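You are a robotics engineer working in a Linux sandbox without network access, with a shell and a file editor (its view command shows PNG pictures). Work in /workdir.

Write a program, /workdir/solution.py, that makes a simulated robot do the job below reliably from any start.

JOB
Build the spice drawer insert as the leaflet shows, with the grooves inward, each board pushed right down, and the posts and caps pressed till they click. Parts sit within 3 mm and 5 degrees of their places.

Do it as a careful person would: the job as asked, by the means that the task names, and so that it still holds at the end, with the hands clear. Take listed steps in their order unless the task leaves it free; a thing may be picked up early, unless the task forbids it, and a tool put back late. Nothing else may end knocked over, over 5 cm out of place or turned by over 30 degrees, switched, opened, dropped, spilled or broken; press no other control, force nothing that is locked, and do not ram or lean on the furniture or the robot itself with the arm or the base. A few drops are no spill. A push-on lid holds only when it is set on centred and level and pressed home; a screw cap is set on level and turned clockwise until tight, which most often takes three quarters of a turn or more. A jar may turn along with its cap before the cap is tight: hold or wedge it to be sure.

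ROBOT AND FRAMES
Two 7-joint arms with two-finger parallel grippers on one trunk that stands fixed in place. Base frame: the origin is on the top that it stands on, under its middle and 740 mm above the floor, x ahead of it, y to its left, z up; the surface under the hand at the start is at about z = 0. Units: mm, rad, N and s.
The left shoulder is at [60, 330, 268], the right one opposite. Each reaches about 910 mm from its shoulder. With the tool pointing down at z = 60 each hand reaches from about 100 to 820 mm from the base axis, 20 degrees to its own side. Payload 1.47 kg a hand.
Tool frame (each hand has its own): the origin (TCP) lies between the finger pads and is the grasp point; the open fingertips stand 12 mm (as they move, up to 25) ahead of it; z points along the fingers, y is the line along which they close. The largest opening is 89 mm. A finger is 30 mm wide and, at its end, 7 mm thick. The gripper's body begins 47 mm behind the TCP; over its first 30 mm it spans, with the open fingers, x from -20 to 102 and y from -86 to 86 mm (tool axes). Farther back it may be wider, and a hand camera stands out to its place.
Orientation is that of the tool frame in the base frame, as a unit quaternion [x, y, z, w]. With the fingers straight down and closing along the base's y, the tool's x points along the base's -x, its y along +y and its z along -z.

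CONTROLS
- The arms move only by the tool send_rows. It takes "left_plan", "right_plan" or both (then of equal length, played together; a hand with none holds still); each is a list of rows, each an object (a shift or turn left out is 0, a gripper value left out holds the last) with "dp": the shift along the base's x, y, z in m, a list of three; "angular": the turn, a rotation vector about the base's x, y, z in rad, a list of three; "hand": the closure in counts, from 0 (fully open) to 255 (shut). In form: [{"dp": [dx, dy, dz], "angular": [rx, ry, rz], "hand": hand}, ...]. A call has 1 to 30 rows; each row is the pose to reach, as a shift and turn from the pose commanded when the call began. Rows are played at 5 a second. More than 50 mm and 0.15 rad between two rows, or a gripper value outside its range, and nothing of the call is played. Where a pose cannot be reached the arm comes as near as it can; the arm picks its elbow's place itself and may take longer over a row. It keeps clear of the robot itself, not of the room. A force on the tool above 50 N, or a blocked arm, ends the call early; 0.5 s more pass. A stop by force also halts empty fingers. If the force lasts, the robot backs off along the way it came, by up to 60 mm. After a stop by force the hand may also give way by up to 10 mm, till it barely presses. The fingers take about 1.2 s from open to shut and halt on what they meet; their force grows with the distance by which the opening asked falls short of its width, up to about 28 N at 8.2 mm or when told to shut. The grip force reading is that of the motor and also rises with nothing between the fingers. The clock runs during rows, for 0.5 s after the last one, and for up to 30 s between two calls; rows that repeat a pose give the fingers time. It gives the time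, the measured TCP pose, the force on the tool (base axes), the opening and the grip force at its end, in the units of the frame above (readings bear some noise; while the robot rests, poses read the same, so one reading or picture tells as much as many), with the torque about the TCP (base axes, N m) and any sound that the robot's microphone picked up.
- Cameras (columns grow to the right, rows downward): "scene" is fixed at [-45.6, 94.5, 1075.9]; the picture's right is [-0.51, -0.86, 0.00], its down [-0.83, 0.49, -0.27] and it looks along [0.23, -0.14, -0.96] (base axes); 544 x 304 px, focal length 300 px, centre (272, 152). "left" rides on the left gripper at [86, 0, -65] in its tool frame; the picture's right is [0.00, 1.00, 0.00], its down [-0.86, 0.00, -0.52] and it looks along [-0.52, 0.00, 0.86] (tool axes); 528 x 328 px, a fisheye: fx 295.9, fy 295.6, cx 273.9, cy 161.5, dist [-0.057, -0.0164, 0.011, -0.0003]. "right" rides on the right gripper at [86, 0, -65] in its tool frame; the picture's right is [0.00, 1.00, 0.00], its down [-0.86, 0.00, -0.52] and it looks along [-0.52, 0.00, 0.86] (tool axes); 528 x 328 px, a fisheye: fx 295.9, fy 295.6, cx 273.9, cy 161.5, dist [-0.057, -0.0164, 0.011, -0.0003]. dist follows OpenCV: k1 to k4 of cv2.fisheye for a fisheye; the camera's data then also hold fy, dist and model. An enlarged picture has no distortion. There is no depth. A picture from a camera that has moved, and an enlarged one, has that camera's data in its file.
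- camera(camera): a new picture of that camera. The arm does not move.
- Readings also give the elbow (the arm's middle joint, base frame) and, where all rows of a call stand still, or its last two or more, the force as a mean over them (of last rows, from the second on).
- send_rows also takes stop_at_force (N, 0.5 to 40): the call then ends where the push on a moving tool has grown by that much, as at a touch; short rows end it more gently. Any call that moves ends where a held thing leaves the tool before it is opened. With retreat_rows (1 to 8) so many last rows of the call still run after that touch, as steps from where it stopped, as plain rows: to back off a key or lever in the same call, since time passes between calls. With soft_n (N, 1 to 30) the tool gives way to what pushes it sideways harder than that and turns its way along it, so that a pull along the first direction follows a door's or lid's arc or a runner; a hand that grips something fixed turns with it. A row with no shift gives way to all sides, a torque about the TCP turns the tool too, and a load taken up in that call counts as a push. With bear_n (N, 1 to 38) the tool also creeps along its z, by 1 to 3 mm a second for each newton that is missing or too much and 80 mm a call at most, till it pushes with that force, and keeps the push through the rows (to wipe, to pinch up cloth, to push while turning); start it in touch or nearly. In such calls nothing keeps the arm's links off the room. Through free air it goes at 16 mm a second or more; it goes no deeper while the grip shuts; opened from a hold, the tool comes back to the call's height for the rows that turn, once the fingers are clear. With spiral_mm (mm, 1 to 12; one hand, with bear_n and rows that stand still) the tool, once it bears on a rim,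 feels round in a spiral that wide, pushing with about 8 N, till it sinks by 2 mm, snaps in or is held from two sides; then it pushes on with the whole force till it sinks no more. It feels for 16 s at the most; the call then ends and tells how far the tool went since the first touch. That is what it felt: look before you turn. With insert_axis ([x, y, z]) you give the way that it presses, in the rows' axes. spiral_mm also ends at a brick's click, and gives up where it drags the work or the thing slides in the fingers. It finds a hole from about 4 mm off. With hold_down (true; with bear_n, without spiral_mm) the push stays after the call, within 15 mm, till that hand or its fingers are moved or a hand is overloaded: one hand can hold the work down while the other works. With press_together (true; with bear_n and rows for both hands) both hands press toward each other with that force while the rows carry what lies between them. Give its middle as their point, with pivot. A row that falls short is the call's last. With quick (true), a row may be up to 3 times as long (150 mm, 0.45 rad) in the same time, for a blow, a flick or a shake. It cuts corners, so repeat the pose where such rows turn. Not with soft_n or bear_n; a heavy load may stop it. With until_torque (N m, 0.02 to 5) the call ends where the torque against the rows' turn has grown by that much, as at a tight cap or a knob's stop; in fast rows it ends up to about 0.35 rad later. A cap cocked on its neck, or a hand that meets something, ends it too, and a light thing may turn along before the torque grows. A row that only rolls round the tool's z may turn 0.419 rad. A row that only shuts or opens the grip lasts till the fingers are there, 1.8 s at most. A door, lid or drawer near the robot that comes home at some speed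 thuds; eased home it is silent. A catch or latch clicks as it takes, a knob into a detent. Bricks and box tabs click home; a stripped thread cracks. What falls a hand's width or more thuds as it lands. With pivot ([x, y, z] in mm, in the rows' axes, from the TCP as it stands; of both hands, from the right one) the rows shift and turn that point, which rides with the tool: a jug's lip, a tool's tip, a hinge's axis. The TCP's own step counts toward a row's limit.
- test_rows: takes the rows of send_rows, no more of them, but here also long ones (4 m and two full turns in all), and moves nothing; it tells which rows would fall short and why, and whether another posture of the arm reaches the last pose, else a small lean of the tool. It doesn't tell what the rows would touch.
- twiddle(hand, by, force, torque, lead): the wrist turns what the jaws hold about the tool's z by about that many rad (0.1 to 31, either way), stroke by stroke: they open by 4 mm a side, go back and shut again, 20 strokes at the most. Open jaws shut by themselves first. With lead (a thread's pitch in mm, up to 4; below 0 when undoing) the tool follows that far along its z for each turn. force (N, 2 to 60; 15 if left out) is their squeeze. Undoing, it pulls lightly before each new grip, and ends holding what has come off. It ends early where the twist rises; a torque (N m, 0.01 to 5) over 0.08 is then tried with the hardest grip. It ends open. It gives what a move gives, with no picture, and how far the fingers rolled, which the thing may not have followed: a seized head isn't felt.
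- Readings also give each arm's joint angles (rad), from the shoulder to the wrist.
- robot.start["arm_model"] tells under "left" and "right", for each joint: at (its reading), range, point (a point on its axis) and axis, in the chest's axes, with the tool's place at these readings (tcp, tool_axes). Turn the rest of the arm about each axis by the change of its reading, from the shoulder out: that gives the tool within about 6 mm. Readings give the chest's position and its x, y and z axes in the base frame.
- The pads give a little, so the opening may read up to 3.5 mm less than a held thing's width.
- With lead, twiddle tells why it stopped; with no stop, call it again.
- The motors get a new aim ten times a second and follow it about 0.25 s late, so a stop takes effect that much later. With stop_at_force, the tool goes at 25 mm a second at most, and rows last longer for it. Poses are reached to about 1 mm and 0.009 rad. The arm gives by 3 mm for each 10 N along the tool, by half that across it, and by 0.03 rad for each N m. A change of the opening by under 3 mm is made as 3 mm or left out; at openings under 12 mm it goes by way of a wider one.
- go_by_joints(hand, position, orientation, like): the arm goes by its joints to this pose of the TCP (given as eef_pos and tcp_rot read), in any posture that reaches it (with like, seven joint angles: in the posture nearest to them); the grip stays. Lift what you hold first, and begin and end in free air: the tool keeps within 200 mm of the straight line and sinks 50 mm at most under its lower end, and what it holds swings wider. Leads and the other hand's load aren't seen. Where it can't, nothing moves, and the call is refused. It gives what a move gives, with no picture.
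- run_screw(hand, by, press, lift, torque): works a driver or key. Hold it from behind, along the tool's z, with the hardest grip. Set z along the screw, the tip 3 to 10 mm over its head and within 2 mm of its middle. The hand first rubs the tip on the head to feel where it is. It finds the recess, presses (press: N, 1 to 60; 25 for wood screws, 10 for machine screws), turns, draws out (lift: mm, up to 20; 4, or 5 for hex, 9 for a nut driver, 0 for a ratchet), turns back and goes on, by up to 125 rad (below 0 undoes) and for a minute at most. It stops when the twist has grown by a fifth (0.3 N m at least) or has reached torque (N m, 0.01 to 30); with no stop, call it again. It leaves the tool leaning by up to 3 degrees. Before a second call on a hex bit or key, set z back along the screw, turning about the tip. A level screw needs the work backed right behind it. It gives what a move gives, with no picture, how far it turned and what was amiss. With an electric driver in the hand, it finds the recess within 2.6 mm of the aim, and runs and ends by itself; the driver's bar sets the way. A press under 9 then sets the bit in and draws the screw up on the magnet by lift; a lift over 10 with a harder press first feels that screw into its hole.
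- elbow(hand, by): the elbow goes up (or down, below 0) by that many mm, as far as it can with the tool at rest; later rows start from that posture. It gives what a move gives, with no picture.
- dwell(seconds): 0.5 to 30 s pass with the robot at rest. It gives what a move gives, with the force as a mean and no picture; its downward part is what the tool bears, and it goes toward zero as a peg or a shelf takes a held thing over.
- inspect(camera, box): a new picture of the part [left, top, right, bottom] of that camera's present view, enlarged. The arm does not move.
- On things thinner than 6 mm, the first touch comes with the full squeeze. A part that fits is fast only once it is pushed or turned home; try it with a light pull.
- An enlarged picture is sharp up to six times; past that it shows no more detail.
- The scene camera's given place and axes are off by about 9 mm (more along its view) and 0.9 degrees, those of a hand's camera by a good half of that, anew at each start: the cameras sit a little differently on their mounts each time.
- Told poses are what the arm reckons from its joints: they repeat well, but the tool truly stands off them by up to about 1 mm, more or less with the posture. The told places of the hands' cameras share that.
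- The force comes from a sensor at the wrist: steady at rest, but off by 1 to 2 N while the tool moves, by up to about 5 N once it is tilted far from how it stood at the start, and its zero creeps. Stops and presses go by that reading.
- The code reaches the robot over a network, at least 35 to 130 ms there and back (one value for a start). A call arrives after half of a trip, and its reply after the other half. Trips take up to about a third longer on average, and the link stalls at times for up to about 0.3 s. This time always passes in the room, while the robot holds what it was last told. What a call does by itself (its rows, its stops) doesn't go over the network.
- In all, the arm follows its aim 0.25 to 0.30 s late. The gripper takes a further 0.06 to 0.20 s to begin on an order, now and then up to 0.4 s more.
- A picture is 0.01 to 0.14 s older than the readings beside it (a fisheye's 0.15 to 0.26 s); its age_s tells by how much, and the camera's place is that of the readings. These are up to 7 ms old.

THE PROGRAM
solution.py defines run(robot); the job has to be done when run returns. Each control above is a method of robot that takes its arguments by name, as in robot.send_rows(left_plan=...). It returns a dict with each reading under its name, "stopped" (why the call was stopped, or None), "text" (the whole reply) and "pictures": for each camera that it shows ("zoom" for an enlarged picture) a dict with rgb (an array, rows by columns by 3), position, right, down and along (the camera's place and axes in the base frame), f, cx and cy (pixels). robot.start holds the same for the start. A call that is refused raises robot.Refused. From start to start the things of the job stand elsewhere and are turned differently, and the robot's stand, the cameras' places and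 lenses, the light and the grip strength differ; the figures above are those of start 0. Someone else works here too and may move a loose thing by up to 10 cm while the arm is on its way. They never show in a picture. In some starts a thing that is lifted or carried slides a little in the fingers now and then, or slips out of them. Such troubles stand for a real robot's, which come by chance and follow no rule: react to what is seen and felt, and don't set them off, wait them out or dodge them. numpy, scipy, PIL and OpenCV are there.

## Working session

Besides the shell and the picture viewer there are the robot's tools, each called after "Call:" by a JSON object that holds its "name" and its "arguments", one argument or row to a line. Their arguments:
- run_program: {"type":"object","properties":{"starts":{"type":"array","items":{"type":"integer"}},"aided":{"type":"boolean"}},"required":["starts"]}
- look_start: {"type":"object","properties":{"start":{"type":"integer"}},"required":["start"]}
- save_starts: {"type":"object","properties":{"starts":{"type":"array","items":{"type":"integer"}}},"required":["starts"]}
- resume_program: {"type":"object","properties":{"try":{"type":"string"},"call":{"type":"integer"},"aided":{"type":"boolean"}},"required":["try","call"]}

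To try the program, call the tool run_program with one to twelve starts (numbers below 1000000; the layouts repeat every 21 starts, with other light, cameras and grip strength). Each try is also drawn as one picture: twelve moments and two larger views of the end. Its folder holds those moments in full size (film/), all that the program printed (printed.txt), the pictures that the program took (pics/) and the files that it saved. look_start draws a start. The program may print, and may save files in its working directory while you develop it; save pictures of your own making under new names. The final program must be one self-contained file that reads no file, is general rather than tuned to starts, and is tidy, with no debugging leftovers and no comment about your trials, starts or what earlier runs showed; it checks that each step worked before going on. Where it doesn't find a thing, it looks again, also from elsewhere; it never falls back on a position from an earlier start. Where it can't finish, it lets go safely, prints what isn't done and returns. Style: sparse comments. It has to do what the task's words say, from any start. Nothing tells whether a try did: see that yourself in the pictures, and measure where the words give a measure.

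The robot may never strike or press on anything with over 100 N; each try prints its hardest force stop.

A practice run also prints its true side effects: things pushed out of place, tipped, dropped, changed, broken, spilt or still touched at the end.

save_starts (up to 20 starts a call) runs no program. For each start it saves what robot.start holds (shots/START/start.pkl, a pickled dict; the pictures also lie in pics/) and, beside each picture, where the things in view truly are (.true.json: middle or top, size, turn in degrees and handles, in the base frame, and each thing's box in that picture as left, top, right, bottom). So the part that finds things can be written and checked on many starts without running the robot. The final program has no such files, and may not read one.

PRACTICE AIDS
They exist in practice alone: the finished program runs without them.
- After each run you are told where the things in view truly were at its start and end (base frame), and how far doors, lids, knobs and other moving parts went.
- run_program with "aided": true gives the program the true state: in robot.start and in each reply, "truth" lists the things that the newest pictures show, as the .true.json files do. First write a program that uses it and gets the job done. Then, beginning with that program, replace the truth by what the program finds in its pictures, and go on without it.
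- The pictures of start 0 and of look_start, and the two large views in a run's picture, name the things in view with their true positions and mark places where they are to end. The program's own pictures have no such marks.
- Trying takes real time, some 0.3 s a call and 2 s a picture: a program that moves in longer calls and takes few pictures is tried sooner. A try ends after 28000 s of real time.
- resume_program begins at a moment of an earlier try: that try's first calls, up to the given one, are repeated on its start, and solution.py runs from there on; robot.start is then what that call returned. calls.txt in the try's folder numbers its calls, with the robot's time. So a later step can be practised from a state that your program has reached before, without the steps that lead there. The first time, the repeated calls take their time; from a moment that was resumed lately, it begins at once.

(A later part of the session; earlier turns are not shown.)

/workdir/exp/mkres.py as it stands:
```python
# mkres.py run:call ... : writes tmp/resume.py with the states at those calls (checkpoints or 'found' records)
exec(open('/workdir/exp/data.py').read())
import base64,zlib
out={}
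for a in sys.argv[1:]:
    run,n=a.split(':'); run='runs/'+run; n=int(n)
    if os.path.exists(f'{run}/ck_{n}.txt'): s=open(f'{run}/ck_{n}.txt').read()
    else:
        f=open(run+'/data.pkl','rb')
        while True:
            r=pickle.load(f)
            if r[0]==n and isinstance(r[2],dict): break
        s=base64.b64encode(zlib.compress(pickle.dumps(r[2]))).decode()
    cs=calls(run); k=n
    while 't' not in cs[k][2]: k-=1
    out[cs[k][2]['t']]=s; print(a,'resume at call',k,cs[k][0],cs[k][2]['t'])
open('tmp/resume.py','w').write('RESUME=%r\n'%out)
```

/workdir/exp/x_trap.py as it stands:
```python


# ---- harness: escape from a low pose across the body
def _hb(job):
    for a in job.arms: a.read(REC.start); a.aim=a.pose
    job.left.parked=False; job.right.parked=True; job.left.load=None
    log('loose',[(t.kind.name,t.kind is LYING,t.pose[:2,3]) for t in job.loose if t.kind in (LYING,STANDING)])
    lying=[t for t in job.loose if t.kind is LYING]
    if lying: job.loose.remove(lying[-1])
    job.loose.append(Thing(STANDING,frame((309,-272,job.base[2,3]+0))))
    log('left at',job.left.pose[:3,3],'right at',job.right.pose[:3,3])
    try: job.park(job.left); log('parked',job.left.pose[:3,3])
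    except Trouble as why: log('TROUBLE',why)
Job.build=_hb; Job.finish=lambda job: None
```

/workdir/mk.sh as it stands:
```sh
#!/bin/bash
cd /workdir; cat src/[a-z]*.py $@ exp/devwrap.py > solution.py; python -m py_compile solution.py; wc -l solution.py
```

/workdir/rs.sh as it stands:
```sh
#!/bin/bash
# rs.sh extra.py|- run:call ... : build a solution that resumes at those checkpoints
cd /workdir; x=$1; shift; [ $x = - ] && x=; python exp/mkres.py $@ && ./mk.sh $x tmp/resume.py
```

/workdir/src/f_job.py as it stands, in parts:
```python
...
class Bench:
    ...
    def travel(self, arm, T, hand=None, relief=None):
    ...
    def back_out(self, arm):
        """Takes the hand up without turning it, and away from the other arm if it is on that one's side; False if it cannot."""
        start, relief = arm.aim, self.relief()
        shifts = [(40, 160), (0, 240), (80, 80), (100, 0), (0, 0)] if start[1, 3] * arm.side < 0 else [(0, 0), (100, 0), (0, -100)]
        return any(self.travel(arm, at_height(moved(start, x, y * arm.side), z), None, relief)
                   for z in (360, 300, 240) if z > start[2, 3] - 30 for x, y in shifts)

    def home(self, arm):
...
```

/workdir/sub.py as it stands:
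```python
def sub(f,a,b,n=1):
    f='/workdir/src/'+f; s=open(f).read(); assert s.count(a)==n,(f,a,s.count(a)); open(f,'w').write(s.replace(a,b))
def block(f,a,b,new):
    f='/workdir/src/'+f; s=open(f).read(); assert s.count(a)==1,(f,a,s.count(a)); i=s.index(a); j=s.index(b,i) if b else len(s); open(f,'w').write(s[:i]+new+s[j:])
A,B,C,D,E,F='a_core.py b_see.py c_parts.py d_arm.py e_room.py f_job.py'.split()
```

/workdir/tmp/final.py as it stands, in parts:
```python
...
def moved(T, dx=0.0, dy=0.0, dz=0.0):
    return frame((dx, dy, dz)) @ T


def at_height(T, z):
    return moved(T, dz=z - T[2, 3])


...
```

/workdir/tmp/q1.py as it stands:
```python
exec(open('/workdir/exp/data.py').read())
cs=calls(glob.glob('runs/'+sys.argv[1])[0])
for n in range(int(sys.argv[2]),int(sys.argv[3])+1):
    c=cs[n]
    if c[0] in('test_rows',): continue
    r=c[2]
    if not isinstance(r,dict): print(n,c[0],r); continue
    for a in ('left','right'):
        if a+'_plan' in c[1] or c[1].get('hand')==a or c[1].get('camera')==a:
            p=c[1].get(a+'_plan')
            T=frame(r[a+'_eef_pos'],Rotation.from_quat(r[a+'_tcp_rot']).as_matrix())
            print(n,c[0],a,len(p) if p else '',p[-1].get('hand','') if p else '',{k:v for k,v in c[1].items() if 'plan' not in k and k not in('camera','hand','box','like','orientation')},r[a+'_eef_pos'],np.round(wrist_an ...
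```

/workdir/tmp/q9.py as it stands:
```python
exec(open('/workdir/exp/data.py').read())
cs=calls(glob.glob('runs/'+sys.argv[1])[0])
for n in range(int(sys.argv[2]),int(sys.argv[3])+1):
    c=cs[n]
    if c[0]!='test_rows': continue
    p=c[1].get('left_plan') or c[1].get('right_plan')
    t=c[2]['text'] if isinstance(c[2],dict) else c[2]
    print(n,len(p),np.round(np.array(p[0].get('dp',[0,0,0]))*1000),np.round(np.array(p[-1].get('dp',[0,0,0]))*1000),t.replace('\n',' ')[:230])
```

```bash
cd /workdir && grep -n "def strain" -A22 src/d_arm.py; grep -n "def reaches" -A22 src/d_arm.py; grep -n "def jump" -A20 src/d_arm.py;  grep -n "def rise" -A10 src/d_arm.py; grep -n "def follow" -A40 src/d_arm.py
```

```text
160:    def strain(self, T):
161-        """A cost for how awkward the pose is; infinite where it is plainly out of reach."""
162-        out = apply(T, (0, 0, -247)) - self.shoulder
163-        twisted = abs(self.bearing(T) - 180)
164-        if norm(out) > 725 or norm(out[:2]) < 130 or twisted > 168:
165-            return np.inf
166-        folded = max(0, 260 - norm(out[:2])) / 40 + max(0, 235 - norm(out)) / 8
167-        trapped = max(0, 190 - norm(out[:2] + (0, 2 * self.shoulder[1]))) / 1.5 * (out[2] < -30)
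168-        return 0.5 * (twisted / 90) ** 3 + max(0, norm(out) - 620) / 25 + folded + trapped
169-
170-    def wound(self):
171-        return bool((np.abs(self.joints[:5:2]) > (2.4, 1.75, 1.75)).any())
172-
173-    def lift_elbow(self):
174-        if self.elbow[2] < 400:
175-            self.read(self.robot.elbow(hand=self.name, by=300))
176-
177-
70:    def reaches(self, path, hand=None):
71-        """True if the arm can follow the path, False if it cannot take its last pose at all, else None."""
72-        try:
73-            text = self.robot.test_rows(**self.rows(path, hand))['text']
74-        except self.robot.Refused:
75-            return None
76-        return True if 'every row is in reach' in text else False if 'no clear posture' in text else None
77-
78-    def points(self, T, opening):
79-        """Points on the hand and on the ring where the forearm may end: on the shoulder's side, unless the tool leans far."""
80-        inward = np.cross(np.cross((0, 0, 1), apply(T, (0, 0, -247)) - self.shoulder), T[:3, 2]) @ T[:3, :3]
81-        ring = RING[(RING[:, :2] @ inward[:2] > -10 * norm(inward)) | (RING @ T[2, :3] < 247 * -T[2, 2] - 75)]
82-        return apply(T, np.r_[hand_points(round(opening)), ring])
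83-
84-    def rise(self, height):
85-        with contextlib.suppress(Short):
86-            self.follow([moved(self.aim, dz=height)], 14)
87-
88-    def open_to(self, width):
89-        self.send([self.aim], hand=width)
90-
91-    def shut(self, **options):
92-        self.send([self.aim] * (8 if options else 1), hand=-1, **options)
94:    def jump(self, T, like):
95-        """Goes by the joints to a pose in free air, in the posture nearest to the given one."""
96-        try:
97-            reply = self.robot.go_by_joints(hand=self.name, position=T[:3, 3].tolist(), like=list(like),
98-                                            orientation=Rotation.from_matrix(T[:3, :3]).as_quat().tolist())
99-        except self.robot.Refused:
100-            return False
101-        self.read(reply)
102-        self.aim = self.pose
103-        return not reply['stopped']
104-
105-    def rest(self):
106-        if not self.resting:
107-            self.read(self.robot.dwell(seconds=0.5))
108-            self.resting = True
109-
110-    def look(self):
111-        """A picture at rest; it also ties the arm's readings to the frame in which the cameras are told."""
112-        self.rest()
113-        view = View(self.robot.camera(camera=self.name)['pictures'][self.name], self.camera, self.width)
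114-        self.looks += 1
84:    def rise(self, height):
85-        with contextlib.suppress(Short):
86-            self.follow([moved(self.aim, dz=height)], 14)
87-
88-    def open_to(self, width):
89-        self.send([self.aim], hand=width)
90-
91-    def shut(self, **options):
92-        self.send([self.aim] * (8 if options else 1), hand=-1, **options)
93-
94-    def jump(self, T, like):
59:    def follow(self, path, step=36.0, turn=0.14, hand=None, **options):
60-        """Moves along straight lines through the poses; True where a touch ended it."""
61-        poses = fill([self.aim] + list(path), step, turn) or [self.aim]
62-        for chunk in np.array_split(np.arange(len(poses)), -(-len(poses) // 22)):
63-            if self.send([poses[k] for k in chunk], hand, **options):
64-                return True
65-        d, w = gap(self.aim, self.pose)
66-        if norm(self.force) < 3:
67-            self.aim = blend(self.aim, self.pose, 1.0 if norm(d) > 2.5 or norm(w) > 0.02 else 0.25)
68-        return False
69-
70-    def reaches(self, path, hand=None):
71-        """True if the arm can follow the path, False if it cannot take its last pose at all, else None."""
72-        try:
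73-            text = self.robot.test_rows(**self.rows(path, hand))['text']
74-        except self.robot.Refused:
75-            return None
76-        return True if 'every row is in reach' in text else False if 'no clear posture' in text else None
77-
78-    def points(self, T, opening):
79-        """Points on the hand and on the ring where the forearm may end: on the shoulder's side, unless the tool leans far."""
80-        inward = np.cross(np.cross((0, 0, 1), apply(T, (0, 0, -247)) - self.shoulder), T[:3, 2]) @ T[:3, :3]
81-        ring = RING[(RING[:, :2] @ inward[:2] > -10 * norm(inward)) | (RING @ T[2, :3] < 247 * -T[2, 2] - 75)]
82-        return apply(T, np.r_[hand_points(round(opening)), ring])
83-
84-    def rise(self, height):
85-        with contextlib.suppress(Short):
86-            self.follow([moved(self.aim, dz=height)], 14)
87-
88-    def open_to(self, width):
89-        self.send([self.aim], hand=width)
90-
91-    def shut(self, **options):
92-        self.send([self.aim] * (8 if options else 1), hand=-1, **options)
93-
94-    def jump(self, T, like):
95-        """Goes by the joints to a pose in free air, in the posture nearest to the given one."""
96-        try:
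97-            reply = self.robot.go_by_joints(hand=self.name, position=T[:3, 3].tolist(), like=list(like),
98-                                            orientation=Rotation.from_matrix(T[:3, :3]).as_quat().tolist())
99-        except self.robot.Refused:
```

```bash
cd /workdir && cat > tmp/ed65.py <<'EOF'
from sub import *
sub(F,'''        """Takes the hand up without turning it, and away from the other arm if it is on that one's side; False if it cannot."""
        start, relief = arm.aim, self.relief()
        shifts = [(40, 160), (0, 240), (80, 80), (100, 0), (0, 0)] if start[1, 3] * arm.side < 0 else [(0, 0), (100, 0), (0, -100)]
        return any(self.travel(arm, at_height(moved(start, x, y * arm.side), z), None, relief)
                   for z in (360, 300, 240) if z > start[2, 3] - 30 for x, y in shifts)
''','''        """Draws the hand out from under the other arm and takes it up without turning it; False if it cannot."""
        relief = self.relief()
        for x, y, z in ((20, 280, 30), (40, 180, 0), (100, 100, 0)):
            if arm.aim[1, 3] * arm.side < -100:
                self.travel(arm, moved(arm.aim, x, y * arm.side, z), None, relief)
        return any(self.travel(arm, at_height(moved(arm.aim, x, y * arm.side), z), None, relief)
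                   for z in (360, 280) if z > arm.aim[2, 3] - 30 for x, y in ((0, 0), (100, 0), (0, -100)))
''',1)
EOF
python tmp/ed65.py && ./rs.sh exp/x_trap.py 072_start41:307
```

```text
072_start41:307 resume at call 307 send_rows 384.0
2333 solution.py
```

Call:
{"name": "resume_program", "arguments": {
  "try": "072_start41",
  "call": 410
}}

```text
start 41: the program ran to its end; ended at 494 s after 14 calls; force stops 0; side effects: none; picture: runs/074_start41/film.png
truly, at the start (base frame, mm): insert base middle [304.0, -187.0, 6.0], turned -86.0 degrees; long side middle [310.0, 55.0, 28.0], turned 0.0 degrees; short side middle [275.0, -380.0, 28.0], turned 0.0 degrees; long divider middle [310.0, 125.0, 25.0], turned 0.0 degrees; long side middle [310.0, 20.0, 28.0], turned 0.0 degrees; short side middle [275.0, -415.0, 28.0], turned -180.0 degrees; long divider middle [310.0, 90.0, 25.0], turned 0.0 degrees; short divider middle [275.0, -450.0, 25.0], turned 0.0 degrees; short divider middle [275.0, -485.0, 25.0], turned 0.0 degrees; short divider middle [275.0, -520.0, 25.0], turned 0.0 degrees; corner post middle [65.0, 202.0, 11.0], turned -126.0 degrees; post cap middle [84.0, -550.0, 8.0], turned -61.0 degrees; corner post middle [152.0, 267.0, 11.0], turned 174.0 degrees; post cap middle [242.0, -624.0, 8.0], turned 162.0 degrees; corner post middle [235.0, 275.0, 11.0], turned 103.0 degrees; post cap middle [338.0, -588.0, 8.0], turned 118.0 degrees
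truly, at the end (base frame, mm): insert base middle [303.0, -187.0, 6.0], turned -86.0 degrees; long side middle [310.0, 55.0, 28.0], turned 0.0 degrees; short side middle [275.0, -380.0, 28.0], turned 0.0 degrees; long divider middle [310.0, 125.0, 25.0], turned 0.0 degrees; long side middle [310.0, 20.0, 28.0], turned 0.0 degrees; short side middle [275.0, -415.0, 28.0], turned -180.0 degrees; long divider middle [310.0, 90.0, 25.0], turned 0.0 degrees; short divider middle [275.0, -450.0, 25.0], turned 0.0 degrees; short divider middle [275.0, -485.0, 25.0], turned 0.0 degrees; short divider middle [275.0, -520.0, 25.0], turned 0.0 degrees; corner post middle [307.0, -273.0, 50.0], turned 153.0 degrees; post cap middle [84.0, -550.0, 8.0], turned -61.0 degrees; corner post middle [406.0, -316.0, 39.0], turned -87.0 degrees; post cap middle [242.0, -624.0, 8.0], turned 162.0 degrees; corner post middle [217.0, -328.0, 39.0], turned 4.0 degrees; post cap middle [338.0, -588.0, 8.0], turned 118.0 degrees
truly, parts that move: black screws bin turns from 0 (shut) to 42 (open) degrees: -0 at the start, -0 to -0 on the way, -0 at the end
```

```bash
cd /workdir && cat runs/074_start41/log.txt | cut -c1-220; python tmp/q1.py 074_start41 308 321 2>&1| cut -c1-200; python tmp/q9.py 074_start41 308 320 | cut -c1-200
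```

```text
307 0s loose [('post', True, array([ 66.  , 200.07]))]
307 0s left at [ 291.37 -263.45  130.12] right at [ 289.55 -510.3   330.1 ]
321 494s parked [291.37 509.15 330.02]
321 494s real 16 s, cpu 0 s
316 send_rows left 7  {} [331.2, -82.5, 129.2] [153.  68.   0.] F [0.1, -0.9, 0.3] T [0.08, 0.02, 0.05] w 31.9  []
318 send_rows left 9  {} [331.0, -82.8, 359.6] [153.  68.   0.] F [0.2, -0.7, 0.3] T [0.07, 0.03, 0.02] w 31.9  []
319 go_by_joints left   {'position': [330.0, 330.0, 360.0]} [329.2, 330.2, 360.0] [90.  0. -0.] F [-0.1, -0.5, 0.1] T [0.1, -0.03, -0.02] w 31.9  []
321 send_rows left 7  {} [291.1, 509.6, 329.5] [130.  -0.   0.] F [-0.2, -0.4, -0.1] T [0.09, -0.03, -0.02] w 31.9  []
308 29 [0. 0. 0.] [ -1. 773. 200.] left hand would fall short: row 25, 26, 27, 28, 29 (row 25: joint 6, 7 at its end (1 is at the shoulder); short by 32.0 mm and 0.052 rad; another posture of the arm 
309 30 [ 0.  0. 13.] [ -1. 773. 200.] left hand would fall short: row 1, 2, 3, 4, 5, 6, 7, 24, 25, 26, 27, 28, 29, 30 (row 1: the arm would meet the other arm; short by 13.0 mm and 0.0 rad; another po
310 24 [0. 0. 0.] [ 39. 593. 230.] left hand would fall short: row 20, 21, 22, 23, 24 (row 20: joint 6, 7 at its end (1 is at the shoulder); short by 21.0 mm and 0.052 rad; another posture of the arm 
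311 30 [ 0.  0. 13.] [ 39. 593. 230.] left hand would fall short: row 1, 2, 3, 4, 5, 6, 7, 8, 21, 22, 23, 24, 25, 26, 27, 28, 29, 30 (row 1: the arm would meet the other arm; short by 13.0 mm and 0.0 
312 30 [ 0.  0. 13.] [ 39. 593. 230.] left hand would fall short: row 1, 2, 3, 4, 5, 6, 18, 19, 20, 21, 22, 23, 24, 25, 26, 27, 28, 29, 30 (row 1: the arm would meet the other arm; short by 13.0 mm an
313 19 [ 0.  0. 13.] [ 20. 280.  30.] left hand would fall short: row 1, 2, 3, 4, 5, 6, 7 (row 1: the arm would meet the other arm; short by 13.0 mm and 0.0 rad; another posture of the arm reaches the
314 19 [ 0.  0. 13.] [ 20. 280.  30.] left hand would fall short: row 1, 2, 3, 4, 5, 6, 7 (row 1: the arm would meet the other arm; short by 13.0 mm and 0.0 rad; another posture of the arm reaches the
315 9 [0. 0. 0.] [ 40. 180.   0.] every row is in reach
317 10 [ 0.  0. 19.] [  0.   0. 230.] every row is in reach
320 9 [0. 0. 0.] [-39. 180. -31.] every row is in reach
```

```bash
cd /workdir && cat > tmp/ed66.py <<'EOF'
from sub import *
sub(F,'''        for x, y, z in ((20, 280, 30), (40, 180, 0), (100, 100, 0)):
            if arm.aim[1, 3] * arm.side < -100:
                self.travel(arm, moved(arm.aim, x, y * arm.side, z), None, relief)
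''','''        for x, y in ((40, 180), (100, 100)):
            if arm.aim[1, 3] * arm.side < -100:
                self.travel(arm, moved(arm.aim, x, y * arm.side), None, relief)
''',1)
EOF
python tmp/ed66.py && ./mk.sh && timeout 250 python -u exp/smoke.py runs/024_start9 82 2>&1 | tail -2; rm -rf tmp/src_075; cp -r src tmp/src_075
```

```text
2318 solution.py
ok 17 701 calls 10 s
```

Call:
{"name": "run_program", "arguments": {
  "starts": [104,125,98,119,86,87,88,89,90,91,92,93]
}}

```text
start 104: the program ran to its end; ended at 1500 s after 1290 calls; force stops 0; side effects: none; picture: runs/075_start104/film.png
truly, at the start (base frame, mm): insert base middle [304.0, -187.0, 6.0], turned -86.0 degrees; long side middle [310.0, 55.0, 28.0], turned 0.0 degrees; short side middle [275.0, -380.0, 28.0], turned 0.0 degrees; long divider middle [310.0, 125.0, 25.0], turned 0.0 degrees; long side middle [310.0, 20.0, 28.0], turned 0.0 degrees; short side middle [275.0, -415.0, 28.0], turned -180.0 degrees; long divider middle [310.0, 90.0, 25.0], turned 0.0 degrees; short divider middle [275.0, -450.0, 25.0], turned 0.0 degrees; short divider middle [275.0, -485.0, 25.0], turned 0.0 degrees; short divider middle [275.0, -520.0, 25.0], turned 0.0 degrees; corner post middle [65.0, 202.0, 11.0], turned -126.0 degrees; post cap middle [84.0, -550.0, 8.0], turned -61.0 degrees; corner post middle [152.0, 267.0, 11.0], turned 174.0 degrees; post cap middle [242.0, -624.0, 8.0], turned 162.0 degrees; corner post middle [235.0, 275.0, 11.0], turned 103.0 degrees; post cap middle [338.0, -588.0, 8.0], turned 118.0 degrees
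truly, at the end (base frame, mm): insert base middle [304.0, -187.0, 6.0], turned -86.0 degrees; long side middle [399.0, -180.0, 40.0], turned -86.0 degrees; short side middle [295.0, -52.0, 40.0], turned 4.0 degrees; long divider middle [335.0, -185.0, 37.0], turned 94.0 degrees; long side middle [209.0, -194.0, 40.0], turned 94.0 degrees; short side middle [313.0, -323.0, 40.0], turned -176.0 degrees; long divider middle [272.0, -189.0, 37.0], turned 94.0 degrees; short divider middle [308.0, -255.0, 37.0], turned 4.0 degrees; short divider middle [304.0, -187.0, 37.0], turned 4.0 degrees; short divider middle [299.0, -120.0, 37.0], turned 4.0 degrees; corner post middle [389.0, -46.0, 39.0], turned -176.0 degrees; post cap middle [218.0, -329.0, 76.0], turned 33.0 degrees; corner post middle [218.0, -329.0, 39.0], turned 4.0 degrees; post cap middle [200.0, -59.0, 76.0], turned -88.0 degrees; corner post middle [200.0, -59.0, 39.0], turned 94.0 degrees; post cap middle [389.0, -46.0, 76.0], turned 137.0 degrees
setback: a post slipped out of the fingers
setback: a short divider stuck on its way down
setback: a short divider slipped out of the fingers
the insert is built

start 125: the program ran to its end; ended at 1824 s after 1409 calls; force stops 0; side effects: none; picture: runs/075_start125/film.png
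truly, at the start (base frame, mm): insert base middle [304.0, -187.0, 6.0], turned -86.0 degrees; long side middle [310.0, 55.0, 28.0], turned 0.0 degrees; short side middle [275.0, -380.0, 28.0], turned 0.0 degrees; long divider middle [310.0, 125.0, 25.0], turned 0.0 degrees; long side middle [310.0, 20.0, 28.0], turned 0.0 degrees; short side middle [275.0, -415.0, 28.0], turned -180.0 degrees; long divider middle [310.0, 90.0, 25.0], turned 0.0 degrees; short divider middle [275.0, -450.0, 25.0], turned 0.0 degrees; short divider middle [275.0, -485.0, 25.0], turned 0.0 degrees; short divider middle [275.0, -520.0, 25.0], turned 0.0 degrees; corner post middle [65.0, 202.0, 11.0], turned -126.0 degrees; post cap middle [84.0, -550.0, 8.0], turned -61.0 degrees; corner post middle [152.0, 267.0, 11.0], turned 174.0 degrees; post cap middle [242.0, -624.0, 8.0], turned 162.0 degrees; corner post middle [235.0, 275.0, 11.0], turned 103.0 degrees; post cap middle [338.0, -588.0, 8.0], turned 118.0 degrees
truly, at the end (base frame, mm): insert base middle [305.0, -189.0, 6.0], turned -85.0 degrees; long side middle [400.0, -180.0, 40.0], turned -86.0 degrees; short side middle [294.0, -54.0, 40.0], turned 5.0 degrees; long divider middle [336.0, -185.0, 37.0], turned 94.0 degrees; long side middle [210.0, -195.0, 40.0], turned 95.0 degrees; short side middle [315.0, -324.0, 40.0], turned -175.0 degrees; long divider middle [272.0, -190.0, 37.0], turned 94.0 degrees; short divider middle [309.0, -255.0, 37.0], turned 5.0 degrees; short divider middle [304.0, -188.0, 37.0], turned 5.0 degrees; short divider middle [298.0, -120.0, 37.0], turned 5.0 degrees; corner post middle [389.0, -47.0, 39.0], turned 94.0 degrees; post cap middle [199.0, -62.0, 76.0], turned 63.0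 degrees; corner post middle [221.0, -331.0, 39.0], turned 4.0 degrees; post cap middle [241.0, -524.0, 8.0], turned -151.0 degrees; corner post middle [199.0, -62.0, 39.0], turned 95.0 degrees; post cap middle [221.0, -331.0, 76.0], turned 122.0 degrees
setback: a post slipped out of the fingers
setback: a cap slipped out of the fingers
setback: a cap lies another way up
setback: a cap is not where it was
setback: a cap lies another way up
setback: a cap lies another way up
setback: a cap is not where it was
setback: a cap is not where it was
setback: a cap lies another way up
setback: a cap is not where it was
setback: a cap lies another way up
setback: a cap lies another way up
gave up: a cap lies another way up
not fitted: 1 x cap

start 98: the program ran to its end; ended at 1291 s after 1027 calls; force stops 0; side effects: none; picture: runs/075_start98/film.png
truly, at the start (base frame, mm): insert base middle [318.0, -188.0, 6.0], turned -78.0 degrees; long side middle [310.0, 55.0, 28.0], turned 0.0 degrees; short side middle [275.0, -380.0, 28.0], turned 0.0 degrees; long divider middle [310.0, 125.0, 25.0], turned 0.0 degrees; long side middle [310.0, 20.0, 28.0], turned 0.0 degrees; short side middle [275.0, -415.0, 28.0], turned -180.0 degrees; long divider middle [310.0, 90.0, 25.0], turned 0.0 degrees; short divider middle [275.0, -450.0, 25.0], turned 0.0 degrees; short divider middle [275.0, -485.0, 25.0], turned 0.0 degrees; short divider middle [275.0, -520.0, 25.0], turned 0.0 degrees; corner post middle [123.0, 170.0, 11.0], turned 125.0 degrees; post cap middle [103.0, -598.0, 8.0], turned 40.0 degrees; corner post middle [399.0, 305.0, 11.0], turned -4.0 degrees; post cap middle [274.0, -637.0, 8.0], turned -139.0 degrees; corner post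 middle [524.0, 139.0, 11.0], turned 86.0 degrees; post cap middle [339.0, -582.0, 8.0], turned -96.0 degrees
truly, at the end (base frame, mm): insert base middle [314.0, -193.0, 6.0], turned -78.0 degrees; long side middle [407.0, -172.0, 40.0], turned -78.0 degrees; short side middle [285.0, -61.0, 40.0], turned 12.0 degrees; long divider middle [345.0, -186.0, 37.0], turned 102.0 degrees; long side middle [221.0, -213.0, 40.0], turned 102.0 degrees; short side middle [343.0, -325.0, 40.0], turned -167.0 degrees; long divider middle [283.0, -200.0, 37.0], turned 102.0 degrees; short divider middle [328.0, -259.0, 37.0], turned 13.0 degrees; short divider middle [313.0, -193.0, 37.0], turned 12.0 degrees; short divider middle [299.0, -127.0, 37.0], turned 13.0 degrees; corner post middle [436.0, -304.0, 39.0], turned -168.0 degrees; post cap middle [193.0, -81.0, 76.0], turned 161.0 degrees; corner post middle [251.0, -345.0, 39.0], turned -78.0 degrees; post cap middle [436.0, -304.0, 76.0], turned -3.0 degrees; corner post middle [378.0, -41.0, 39.0], turned 102.0 degrees; post cap middle [378.0, -41.0, 76.0], turned -60.0 degrees
the insert is built

start 119: the program ran to its end; ended at 1163 s after 934 calls; force stops 0; side effects: none; picture: runs/075_start119/film.png
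truly, at the start (base frame, mm): insert base middle [318.0, -188.0, 6.0], turned -78.0 degrees; long side middle [310.0, 55.0, 28.0], turned 0.0 degrees; short side middle [275.0, -380.0, 28.0], turned 0.0 degrees; long divider middle [310.0, 125.0, 25.0], turned 0.0 degrees; long side middle [310.0, 20.0, 28.0], turned 0.0 degrees; short side middle [275.0, -415.0, 28.0], turned -180.0 degrees; long divider middle [310.0, 90.0, 25.0], turned 0.0 degrees; short divider middle [275.0, -450.0, 25.0], turned 0.0 degrees; short divider middle [275.0, -485.0, 25.0], turned 0.0 degrees; short divider middle [275.0, -520.0, 25.0], turned 0.0 degrees; corner post middle [123.0, 170.0, 11.0], turned 125.0 degrees; corner post middle [399.0, 305.0, 11.0], turned -4.0 degrees; post cap middle [274.0, -637.0, 8.0], turned -139.0 degrees; corner post middle [524.0, 139.0, 11.0], turned 86.0 degrees; post cap middle [339.0, -582.0, 8.0], turned -96.0 degrees; corner post middle [493.0, 263.0, 11.0], turned -1.0 degrees
truly, at the end (base frame, mm): insert base middle [317.0, -189.0, 6.0], turned -78.0 degrees; long side middle [410.0, -168.0, 40.0], turned -78.0 degrees; short side middle [288.0, -57.0, 40.0], turned 12.0 degrees; long divider middle [348.0, -182.0, 37.0], turned 102.0 degrees; long side middle [224.0, -210.0, 40.0], turned 102.0 degrees; short side middle [346.0, -321.0, 40.0], turned -168.0 degrees; long divider middle [286.0, -196.0, 37.0], turned 102.0 degrees; short divider middle [331.0, -256.0, 37.0], turned 13.0 degrees; short divider middle [317.0, -190.0, 37.0], turned 13.0 degrees; short divider middle [303.0, -123.0, 37.0], turned 13.0 degrees; corner post middle [439.0, -301.0, 39.0], turned -167.0 degrees; post cap middle [195.0, -78.0, 76.0],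 turned -156.0 degrees; corner post middle [254.0, -342.0, 39.0], turned -78.0 degrees; post cap middle [439.0, -301.0, 76.0], turned -6.0 degrees; corner post middle [381.0, -37.0, 39.0], turned 103.0 degrees; post cap middle [381.0, -37.0, 76.0], turned -56.0 degrees
the insert is built

start 86: the program ran to its end; ended at 1422 s after 1182 calls; force stops 0; side effects: none; picture: runs/075_start86/film.png
truly, at the start (base frame, mm): insert base middle [277.0, -169.0, 6.0], turned -99.0 degrees; long side middle [310.0, 55.0, 28.0], turned 0.0 degrees; short side middle [275.0, -380.0, 28.0], turned 0.0 degrees; long divider middle [310.0, 125.0, 25.0], turned 0.0 degrees; long side middle [310.0, 20.0, 28.0], turned 0.0 degrees; short side middle [275.0, -415.0, 28.0], turned -180.0 degrees; long divider middle [310.0, 90.0, 25.0], turned 0.0 degrees; short divider middle [275.0, -450.0, 25.0], turned 0.0 degrees; short divider middle [275.0, -485.0, 25.0], turned 0.0 degrees; short divider middle [275.0, -520.0, 25.0], turned 0.0 degrees; corner post middle [200.0, 190.0, 39.0], turned -90.0 degrees; post cap middle [103.0, -533.0, 8.0], turned 144.0 degrees; corner post middle [229.0, 276.0, 11.0], turned 129.0 degrees; post cap middle [172.0, -586.0, 8.0], turned 84.0 degrees; corner post middle [460.0, 263.0, 11.0], turned -34.0 degrees; post cap middle [463.0, -539.0, 8.0], turned 101.0 degrees
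truly, at the end (base frame, mm): insert base middle [314.0, -175.0, 6.0], turned -98.0 degrees; long side middle [409.0, -188.0, 40.0], turned -98.0 degrees; short side middle [334.0, -41.0, 40.0], turned -8.0 degrees; long divider middle [345.0, -179.0, 37.0], turned 82.0 degrees; long side middle [220.0, -160.0, 40.0], turned 82.0 degrees; short side middle [294.0, -309.0, 40.0], turned 172.0 degrees; long divider middle [282.0, -169.0, 37.0], turned 82.0 degrees; short divider middle [304.0, -242.0, 37.0], turned -9.0 degrees; short divider middle [313.0, -175.0, 37.0], turned -9.0 degrees; short divider middle [323.0, -107.0, 37.0], turned -9.0 degrees; corner post middle [240.0, -28.0, 39.0], turned -99.0 degrees; post cap middle [388.0, -322.0, 76.0], turned -77.0 degrees; corner post middle [200.0, -295.0, 39.0], turned 81.0 degrees; post cap middle [240.0, -28.0, 76.0], turned -141.0 degrees; corner post middle [428.0, -55.0, 39.0], turned -8.0 degrees; post cap middle [200.0, -295.0, 76.0], turned -11.0 degrees
setback: the fingers did not close on a cap
setback: a cap slipped out of the fingers
setback: a cap lies another way up
setback: no cap can be taken
the insert is built

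start 87: the program ran to its end; ended at 1241 s after 975 calls; force stops 0; side effects: none; picture: runs/075_start87/film.png
truly, at the start (base frame, mm): insert base middle [275.0, -188.0, 6.0], turned -83.0 degrees; long side middle [310.0, 55.0, 28.0], turned 0.0 degrees; short side middle [275.0, -380.0, 28.0], turned 0.0 degrees; long divider middle [310.0, 125.0, 25.0], turned 0.0 degrees; long side middle [310.0, 20.0, 28.0], turned 0.0 degrees; short side middle [275.0, -415.0, 28.0], turned -180.0 degrees; long divider middle [310.0, 90.0, 25.0], turned 0.0 degrees; short divider middle [275.0, -450.0, 25.0], turned 0.0 degrees; short divider middle [275.0, -485.0, 25.0], turned 0.0 degrees; short divider middle [275.0, -520.0, 25.0], turned 0.0 degrees; corner post middle [93.0, 194.0, 11.0], turned -72.0 degrees; post cap middle [175.0, -584.0, 8.0], turned -77.0 degrees; corner post middle [231.0, 284.0, 11.0], turned 142.0 degrees; post cap middle [94.0, -547.0, 8.0], turned 45.0 degrees; corner post middle [332.0, 321.0, 11.0], turned 14.0 degrees; post cap middle [379.0, -578.0, 8.0], turned -124.0 degrees
truly, at the end (base frame, mm): insert base middle [275.0, -188.0, 6.0], turned -82.0 degrees; long side middle [370.0, -175.0, 40.0], turned -82.0 degrees; short side middle [257.0, -54.0, 40.0], turned 8.0 degrees; long divider middle [306.0, -184.0, 37.0], turned 98.0 degrees; long side middle [181.0, -201.0, 40.0], turned 98.0 degrees; short side middle [294.0, -322.0, 40.0], turned -172.0 degrees; long divider middle [243.0, -192.0, 37.0], turned 98.0 degrees; short divider middle [284.0, -255.0, 37.0], turned 8.0 degrees; short divider middle [275.0, -188.0, 37.0], turned 8.0 degrees; short divider middle [266.0, -121.0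, 37.0], turned 8.0 degrees; corner post middle [352.0, -42.0, 39.0], turned 98.0 degrees; post cap middle [163.0, -67.0, 76.0], turned 36.0 degrees; corner post middle [388.0, -309.0, 39.0], turned 8.0 degrees; post cap middle [199.0, -335.0, 76.0], turned 128.0 degrees; corner post middle [163.0, -67.0, 39.0], turned -82.0 degrees; post cap middle [388.0, -309.0, 76.0], turned -117.0 degrees
setback: stopped in row 7 (right hand): the arm was blocked (arm near the robot's body); the commanded pose is now the measured one
the insert is built

start 88: the program ran to its end; ended at 1196 s after 1000 calls; force stops 0; side effects: none; picture: runs/075_start88/film.png
truly, at the start (base frame, mm): insert base middle [290.0, -166.0, 6.0], turned -95.0 degrees; long side middle [310.0, 55.0, 28.0], turned 0.0 degrees; short side middle [275.0, -380.0, 28.0], turned 0.0 degrees; long divider middle [310.0, 125.0, 25.0], turned 0.0 degrees; long side middle [310.0, 20.0, 28.0], turned 0.0 degrees; short side middle [275.0, -415.0, 28.0], turned -180.0 degrees; long divider middle [310.0, 90.0, 25.0], turned 0.0 degrees; short divider middle [275.0, -450.0, 25.0], turned 0.0 degrees; short divider middle [275.0, -485.0, 25.0], turned 0.0 degrees; short divider middle [275.0, -520.0, 25.0], turned 0.0 degrees; corner post middle [18.0, 159.0, 11.0], turned 77.0 degrees; corner post middle [156.0, 278.0, 11.0], turned -117.0 degrees; corner post middle [309.0, 255.0, 11.0], turned -97.0 degrees; post cap middle [298.0, -697.0, 8.0], turned 79.0 degrees; corner post middle [407.0, 254.0, 11.0], turned 56.0 degrees; post cap middle [232.0, -636.0, 8.0], turned 5.0 degrees
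truly, at the end (base frame, mm): insert base middle [294.0, -171.0, 6.0], turned -95.0 degrees; long side middle [389.0, -178.0, 40.0], turned -95.0 degrees; short side middle [305.0, -36.0, 40.0], turned -5.0 degrees; long divider middle [326.0, -173.0, 37.0], turned 85.0 degrees; long side middle [199.0, -164.0, 40.0], turned 85.0 degrees; short side middle [283.0, -306.0, 40.0], turned 175.0 degrees; long divider middle [262.0, -168.0, 37.0], turned 85.0 degrees; short divider middle [288.0, -238.0, 37.0], turned -4.0 degrees; short divider middle [294.0, -171.0, 37.0], turned -4.0 degrees; short divider middle [299.0, -103.0, 37.0], turned -4.0 degrees; corner post middle [378.0, -313.0, 39.0], turned 175.0 degrees; post cap middle [211.0, -28.0, 76.0], turned -156.0 degrees; corner post middle [400.0, -44.0, 39.0], turned -5.0 degrees; post cap middle [378.0, -313.0, 76.0], turned 89.0 degrees; corner post middle [211.0, -28.0, 39.0], turned 176.0 degrees; post cap middle [400.0, -44.0, 76.0], turned 103.0 degrees
the insert is built

start 89: the program ran to its end; ended at 1178 s after 1051 calls; force stops 0; side effects: none; picture: runs/075_start89/film.png
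truly, at the start (base frame, mm): insert base middle [309.0, -169.0, 6.0], turned -98.0 degrees; long side middle [310.0, 55.0, 28.0], turned 0.0 degrees; short side middle [275.0, -380.0, 28.0], turned 0.0 degrees; long divider middle [310.0, 125.0, 25.0], turned 0.0 degrees; long side middle [310.0, 20.0, 28.0], turned 0.0 degrees; short side middle [275.0, -415.0, 28.0], turned -180.0 degrees; long divider middle [310.0, 90.0, 25.0], turned 0.0 degrees; short divider middle [275.0, -450.0, 25.0], turned 0.0 degrees; short divider middle [275.0, -485.0, 25.0], turned 0.0 degrees; short divider middle [275.0, -520.0, 25.0], turned 0.0 degrees; corner post middle [145.0, 54.0, 11.0], turned -113.0 degrees; corner post middle [199.0, 260.0, 11.0], turned -78.0 degrees; post cap middle [171.0, -554.0, 8.0], turned 78.0 degrees; corner post middle [338.0, 267.0, 11.0], turned -98.0 degrees; post cap middle [252.0, -636.0, 8.0], turned -17.0 degrees; corner post middle [535.0, 138.0, 11.0], turned -24.0 degrees
truly, at the end (base frame, mm): insert base middle [309.0, -171.0, 6.0], turned -98.0 degrees; long side middle [404.0, -183.0, 40.0], turned -98.0 degrees; short side middle [326.0, -37.0, 40.0], turned -8.0 degrees; long divider middle [340.0, -175.0, 37.0], turned 82.0 degrees; long side middle [215.0, -158.0, 40.0], turned 82.0 degrees; short side middle [291.0, -305.0, 40.0], turned 172.0 degrees; long divider middle [277.0, -166.0, 37.0], turned 82.0 degrees; short divider middle [299.0, -238.0, 37.0], turned -8.0 degrees; short divider middle [308.0, -171.0, 37.0], turned -8.0 degrees; short divider middle [317.0, -103.0, 37.0], turned -8.0 degrees; post cap middle [233.0, -25.0, 76.0], turned 1.0 degrees; corner post middle [197.0, -292.0, 39.0], turned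 -97.0 degrees; post cap middle [421.0, -50.0, 76.0], turned -169.0 degrees; corner post middle [233.0, -25.0, 39.0], turned 172.0 degrees; post cap middle [385.0, -318.0, 76.0], turned 81.0 degrees; corner post middle [385.0, -318.0, 39.0], turned 82.0 degrees
setback: there is no clear way
the insert is built

start 90: the program ran to its end; ended at 2020 s after 1697 calls; force stops 0; side effects: none; picture: runs/075_start90/film.png
truly, at the start (base frame, mm): insert base middle [296.0, -187.0, 6.0], turned -95.0 degrees; long side middle [360.0, 55.0, 28.0], turned 0.0 degrees; short side middle [325.0, -380.0, 28.0], turned 0.0 degrees; long divider middle [360.0, 125.0, 25.0], turned 0.0 degrees; long side middle [360.0, 20.0, 28.0], turned 0.0 degrees; short side middle [325.0, -415.0, 28.0], turned -180.0 degrees; long divider middle [360.0, 90.0, 25.0], turned 0.0 degrees; short divider middle [325.0, -450.0, 25.0], turned 0.0 degrees; short divider middle [325.0, -485.0, 25.0], turned 0.0 degrees; short divider middle [325.0, -520.0, 25.0], turned 0.0 degrees; corner post middle [155.0, 180.0, 11.0], turned -33.0 degrees; post cap middle [129.0, -649.0, 8.0], turned -48.0 degrees; corner post middle [211.0, 285.0, 11.0], turned 31.0 degrees; post cap middle [208.0, -595.0, 8.0], turned 101.0 degrees; corner post middle [314.0, 271.0, 11.0], turned 67.0 degrees; post cap middle [464.0, -565.0, 8.0], turned -118.0 degrees
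truly, at the end (base frame, mm): insert base middle [292.0, -191.0, 6.0], turned -94.0 degrees; long side middle [387.0, -197.0, 40.0], turned -94.0 degrees; short side middle [301.0, -56.0, 40.0], turned -4.0 degrees; long divider middle [324.0, -192.0, 37.0], turned 86.0 degrees; long side middle [197.0, -183.0, 40.0], turned 86.0 degrees; short side middle [282.0, -326.0, 40.0], turned 176.0 degrees; long divider middle [260.0, -188.0, 37.0], turned 86.0 degrees; short divider middle [292.0, -190.0, 37.0], turned -4.0 degrees; short divider middle [296.0, -123.0, 37.0], turned -4.0 degrees; short divider middle [287.0, -258.0, 37.0], turned -4.0 degrees; corner post middle [188.0, -319.0, 39.0], turned -94.0 degrees; post cap middle [363.0, -407.0, 8.0], turned 166.0 degrees; corner post middle [378.0, -332.0, 39.0], turned 176.0 degrees; post cap middle [207.0, -49.0, 76.0], turned -156.0 degrees; corner post middle [397.0, -63.0, 39.0], turned 86.0 degrees; post cap middle [188.0, -319.0, 76.0], turned 163.0 degrees
setback: a post slipped out of the fingers
setback: stopped in row 13 (left hand): the arm was blocked (arm near the other arm); the commanded pose is now the measured one
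setback: there is no clear way
setback: a post slipped out of the fingers
setback: a board did not enter its grooves
setback: a cap slipped out of the fingers
setback: no cap can be taken
setback: no cap can be taken
setback: no cap can be taken
setback: no cap can be taken
setback: no cap can be taken
gave up: no cap can be taken
not fitted: 1 x cap

start 91: the program ran to its end; ended at 1213 s after 1014 calls; force stops 0; side effects: none; picture: runs/075_start91/film.png
truly, at the start (base frame, mm): insert base middle [276.0, -190.0, 6.0], turned -4.0 degrees; long side middle [310.0, 55.0, 28.0], turned 0.0 degrees; short side middle [275.0, -380.0, 28.0], turned 0.0 degrees; long divider middle [310.0, 125.0, 25.0], turned 0.0 degrees; long side middle [310.0, 20.0, 28.0], turned 0.0 degrees; short side middle [275.0, -415.0, 28.0], turned -180.0 degrees; long divider middle [310.0, 90.0, 25.0], turned 0.0 degrees; short divider middle [275.0, -450.0, 25.0], turned 0.0 degrees; short divider middle [275.0, -485.0, 25.0], turned 0.0 degrees; short divider middle [275.0, -520.0, 25.0], turned 0.0 degrees; corner post middle [7.0, 148.0, 11.0], turned -108.0 degrees; post cap middle [265.0, -690.0, 8.0], turned -65.0 degrees; corner post middle [198.0, 312.0, 11.0], turned -141.0 degrees; post cap middle [179.0, -569.0, 8.0], turned -78.0 degrees; corner post middle [318.0, 322.0, 11.0], turned -166.0 degrees; post cap middle [270.0, -570.0, 8.0], turned -166.0 degrees
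truly, at the end (base frame, mm): insert base middle [278.0, -153.0, 6.0], turned -3.0 degrees; long side middle [272.0, -248.0, 40.0], turned 177.0 degrees; short side middle [143.0, -145.0, 40.0], turned 87.0 degrees; long divider middle [280.0, -122.0, 37.0], turned -4.0 degrees; long side middle [284.0, -58.0, 40.0], turned -3.0 degrees; short side middle [413.0, -162.0, 40.0], turned -93.0 degrees; long divider middle [276.0, -186.0, 37.0], turned -4.0 degrees; short divider middle [345.0, -158.0, 37.0], turned 86.0 degrees; short divider middle [278.0, -154.0, 37.0], turned 86.0 degrees; short divider middle [210.0, -150.0, 37.0], turned 86.0 degrees; corner post middle [149.0, -50.0, 39.0], turned 176.0 degrees; post cap middle [149.0, -50.0, 76.0], turned -10.0 degrees; corner post middle [137.0, -240.0, 39.0], turned 176.0 degrees; post cap middle [407.0, -256.0, 76.0], turned 24.0 degrees; corner post middle [418.0, -66.0, 39.0], turned 176.0 degrees; post cap middle [418.0, -66.0, 76.0], turned -34.0 degrees
the insert is built

start 92: the program ran to its end; ended at 2501 s after 3369 calls; force stops 0; side effects: none; picture: runs/075_start92/film.png
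truly, at the start (base frame, mm): insert base middle [250.0, -188.0, 6.0], turned -93.0 degrees; long side middle [310.0, 55.0, 28.0], turned 0.0 degrees; short side middle [275.0, -380.0, 28.0], turned 0.0 degrees; long divider middle [310.0, 125.0, 25.0], turned 0.0 degrees; long side middle [310.0, 20.0, 28.0], turned 0.0 degrees; short side middle [275.0, -415.0, 28.0], turned -180.0 degrees; long divider middle [310.0, 90.0, 25.0], turned 0.0 degrees; short divider middle [275.0, -450.0, 25.0], turned 0.0 degrees; short divider middle [275.0, -485.0, 25.0], turned 0.0 degrees; short divider middle [275.0, -520.0, 25.0], turned 0.0 degrees; corner post middle [200.0, 190.0, 39.0], turned -90.0 degrees; post cap middle [237.0, -642.0, 8.0], turned -116.0 degrees; corner post middle [219.0, 272.0, 11.0], turned -13.0 degrees; post cap middle [361.0, -646.0, 8.0], turned 80.0 degrees; corner post middle [322.0, 245.0, 11.0], turned -6.0 degrees; post cap middle [404.0, -567.0, 8.0], turned -125.0 degrees
truly, at the end (base frame, mm): insert base middle [270.0, -191.0, 6.0], turned -92.0 degrees; long side middle [365.0, -194.0, 40.0], turned -92.0 degrees; short side middle [275.0, -56.0, 40.0], turned -2.0 degrees; long divider middle [302.0, -191.0, 37.0], turned 88.0 degrees; long side middle [175.0, -186.0, 40.0], turned 88.0 degrees; short side middle [265.0, -326.0, 40.0], turned 178.0 degrees; long divider middle [238.0, -189.0, 37.0], turned 88.0 degrees; short divider middle [267.0, -258.0, 37.0], turned -2.0 degrees; short divider middle [270.0, -191.0, 37.0], turned -2.0 degrees; short divider middle [273.0, -123.0, 37.0], turned -2.0 degrees; corner post middle [180.0, -52.0, 39.0], turned -92.0 degrees; post cap middle [180.0, -52.0, 76.0], turned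 65.0 degrees; corner post middle [169.0, -322.0, 39.0], turned 178.0 degrees; post cap middle [169.0, -322.0, 77.0], turned 75.0 degrees; corner post middle [370.0, -60.0, 39.0], turned 88.0 degrees; post cap middle [451.0, 75.0, 8.0], turned -124.0 degrees
setback: the right hand cannot get to its place
setback: a post slipped out of the fingers
setback: the right hand cannot get to its place
setback: the right hand cannot get to its place
setback: the right hand cannot get to its place
setback: the fingers did not close on a cap
setback: the right hand cannot get to its place
setback: the right hand cannot get to its place
setback: a cap was not felt on its seat
setback: a cap was not felt on its seat
setback: the right hand cannot get to its place
setback: a cap met something above its seat
setback: a cap met something above its seat
setback: a cap met something above its seat
setback: a cap met something above its seat
setback: a cap met something above its seat
setback: a cap met something above its seat
setback: a cap met something above its seat
gave up: a cap met something above its seat
not fitted: 3 x cap

start 93: the program ran to its end; ended at 1515 s after 1205 calls; force stops 0; side effects: none; picture: runs/075_start93/film.png
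truly, at the start (base frame, mm): insert base middle [316.0, -186.0, 6.0], turned 105.0 degrees; long side middle [310.0, 55.0, 28.0], turned 0.0 degrees; short side middle [275.0, -380.0, 28.0], turned 0.0 degrees; long divider middle [310.0, 125.0, 25.0], turned 0.0 degrees; long side middle [310.0, 20.0, 28.0], turned 0.0 degrees; short side middle [275.0, -415.0, 28.0], turned -180.0 degrees; long divider middle [310.0, 90.0, 25.0], turned 0.0 degrees; short divider middle [275.0, -450.0, 25.0], turned 0.0 degrees; short divider middle [275.0, -485.0, 25.0], turned 0.0 degrees; short divider middle [275.0, -520.0, 25.0], turned 0.0 degrees; corner post middle [71.0, 114.0, 11.0], turned -120.0 degrees; post cap middle [290.0, -656.0, 8.0], turned -126.0 degrees; corner post middle [140.0, 248.0, 11.0], turned 32.0 degrees; post cap middle [125.0, -465.0, 8.0], turned -124.0 degrees; corner post middle [268.0, 271.0, 11.0], turned 175.0 degrees; post cap middle [401.0, -490.0, 8.0], turned -79.0 degrees
truly, at the end (base frame, mm): insert base middle [316.0, -188.0, 6.0], turned 105.0 degrees; long side middle [407.0, -162.0, 40.0], turned -75.0 degrees; short side middle [280.0, -57.0, 40.0], turned 15.0 degrees; long divider middle [346.0, -179.0, 37.0], turned 105.0 degrees; long side middle [224.0, -213.0, 40.0], turned 105.0 degrees; short side middle [352.0, -318.0, 40.0], turned -165.0 degrees; long divider middle [284.0, -196.0, 37.0], turned 105.0 degrees; short divider middle [333.0, -254.0, 37.0], turned 15.0 degrees; short divider middle [315.0, -188.0, 37.0], turned 15.0 degrees; short divider middle [297.0, -123.0, 37.0], turned 16.0 degrees; corner post middle [443.0, -293.0, 39.0], turned -165.0 degrees; post cap middle [443.0, -293.0, 76.0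], turned -95.0 degrees; corner post middle [372.0, -33.0, 39.0], turned -75.0 degrees; post cap middle [372.0, -33.0, 76.0], turned 11.0 degrees; corner post middle [189.0, -83.0, 39.0], turned -165.0 degrees; post cap middle [260.0, -343.0, 76.0], turned -62.0 degrees
setback: a board did not enter its grooves
setback: a long side slipped out of the fingers
setback: a long divider slipped out of the fingers
the insert is built
```

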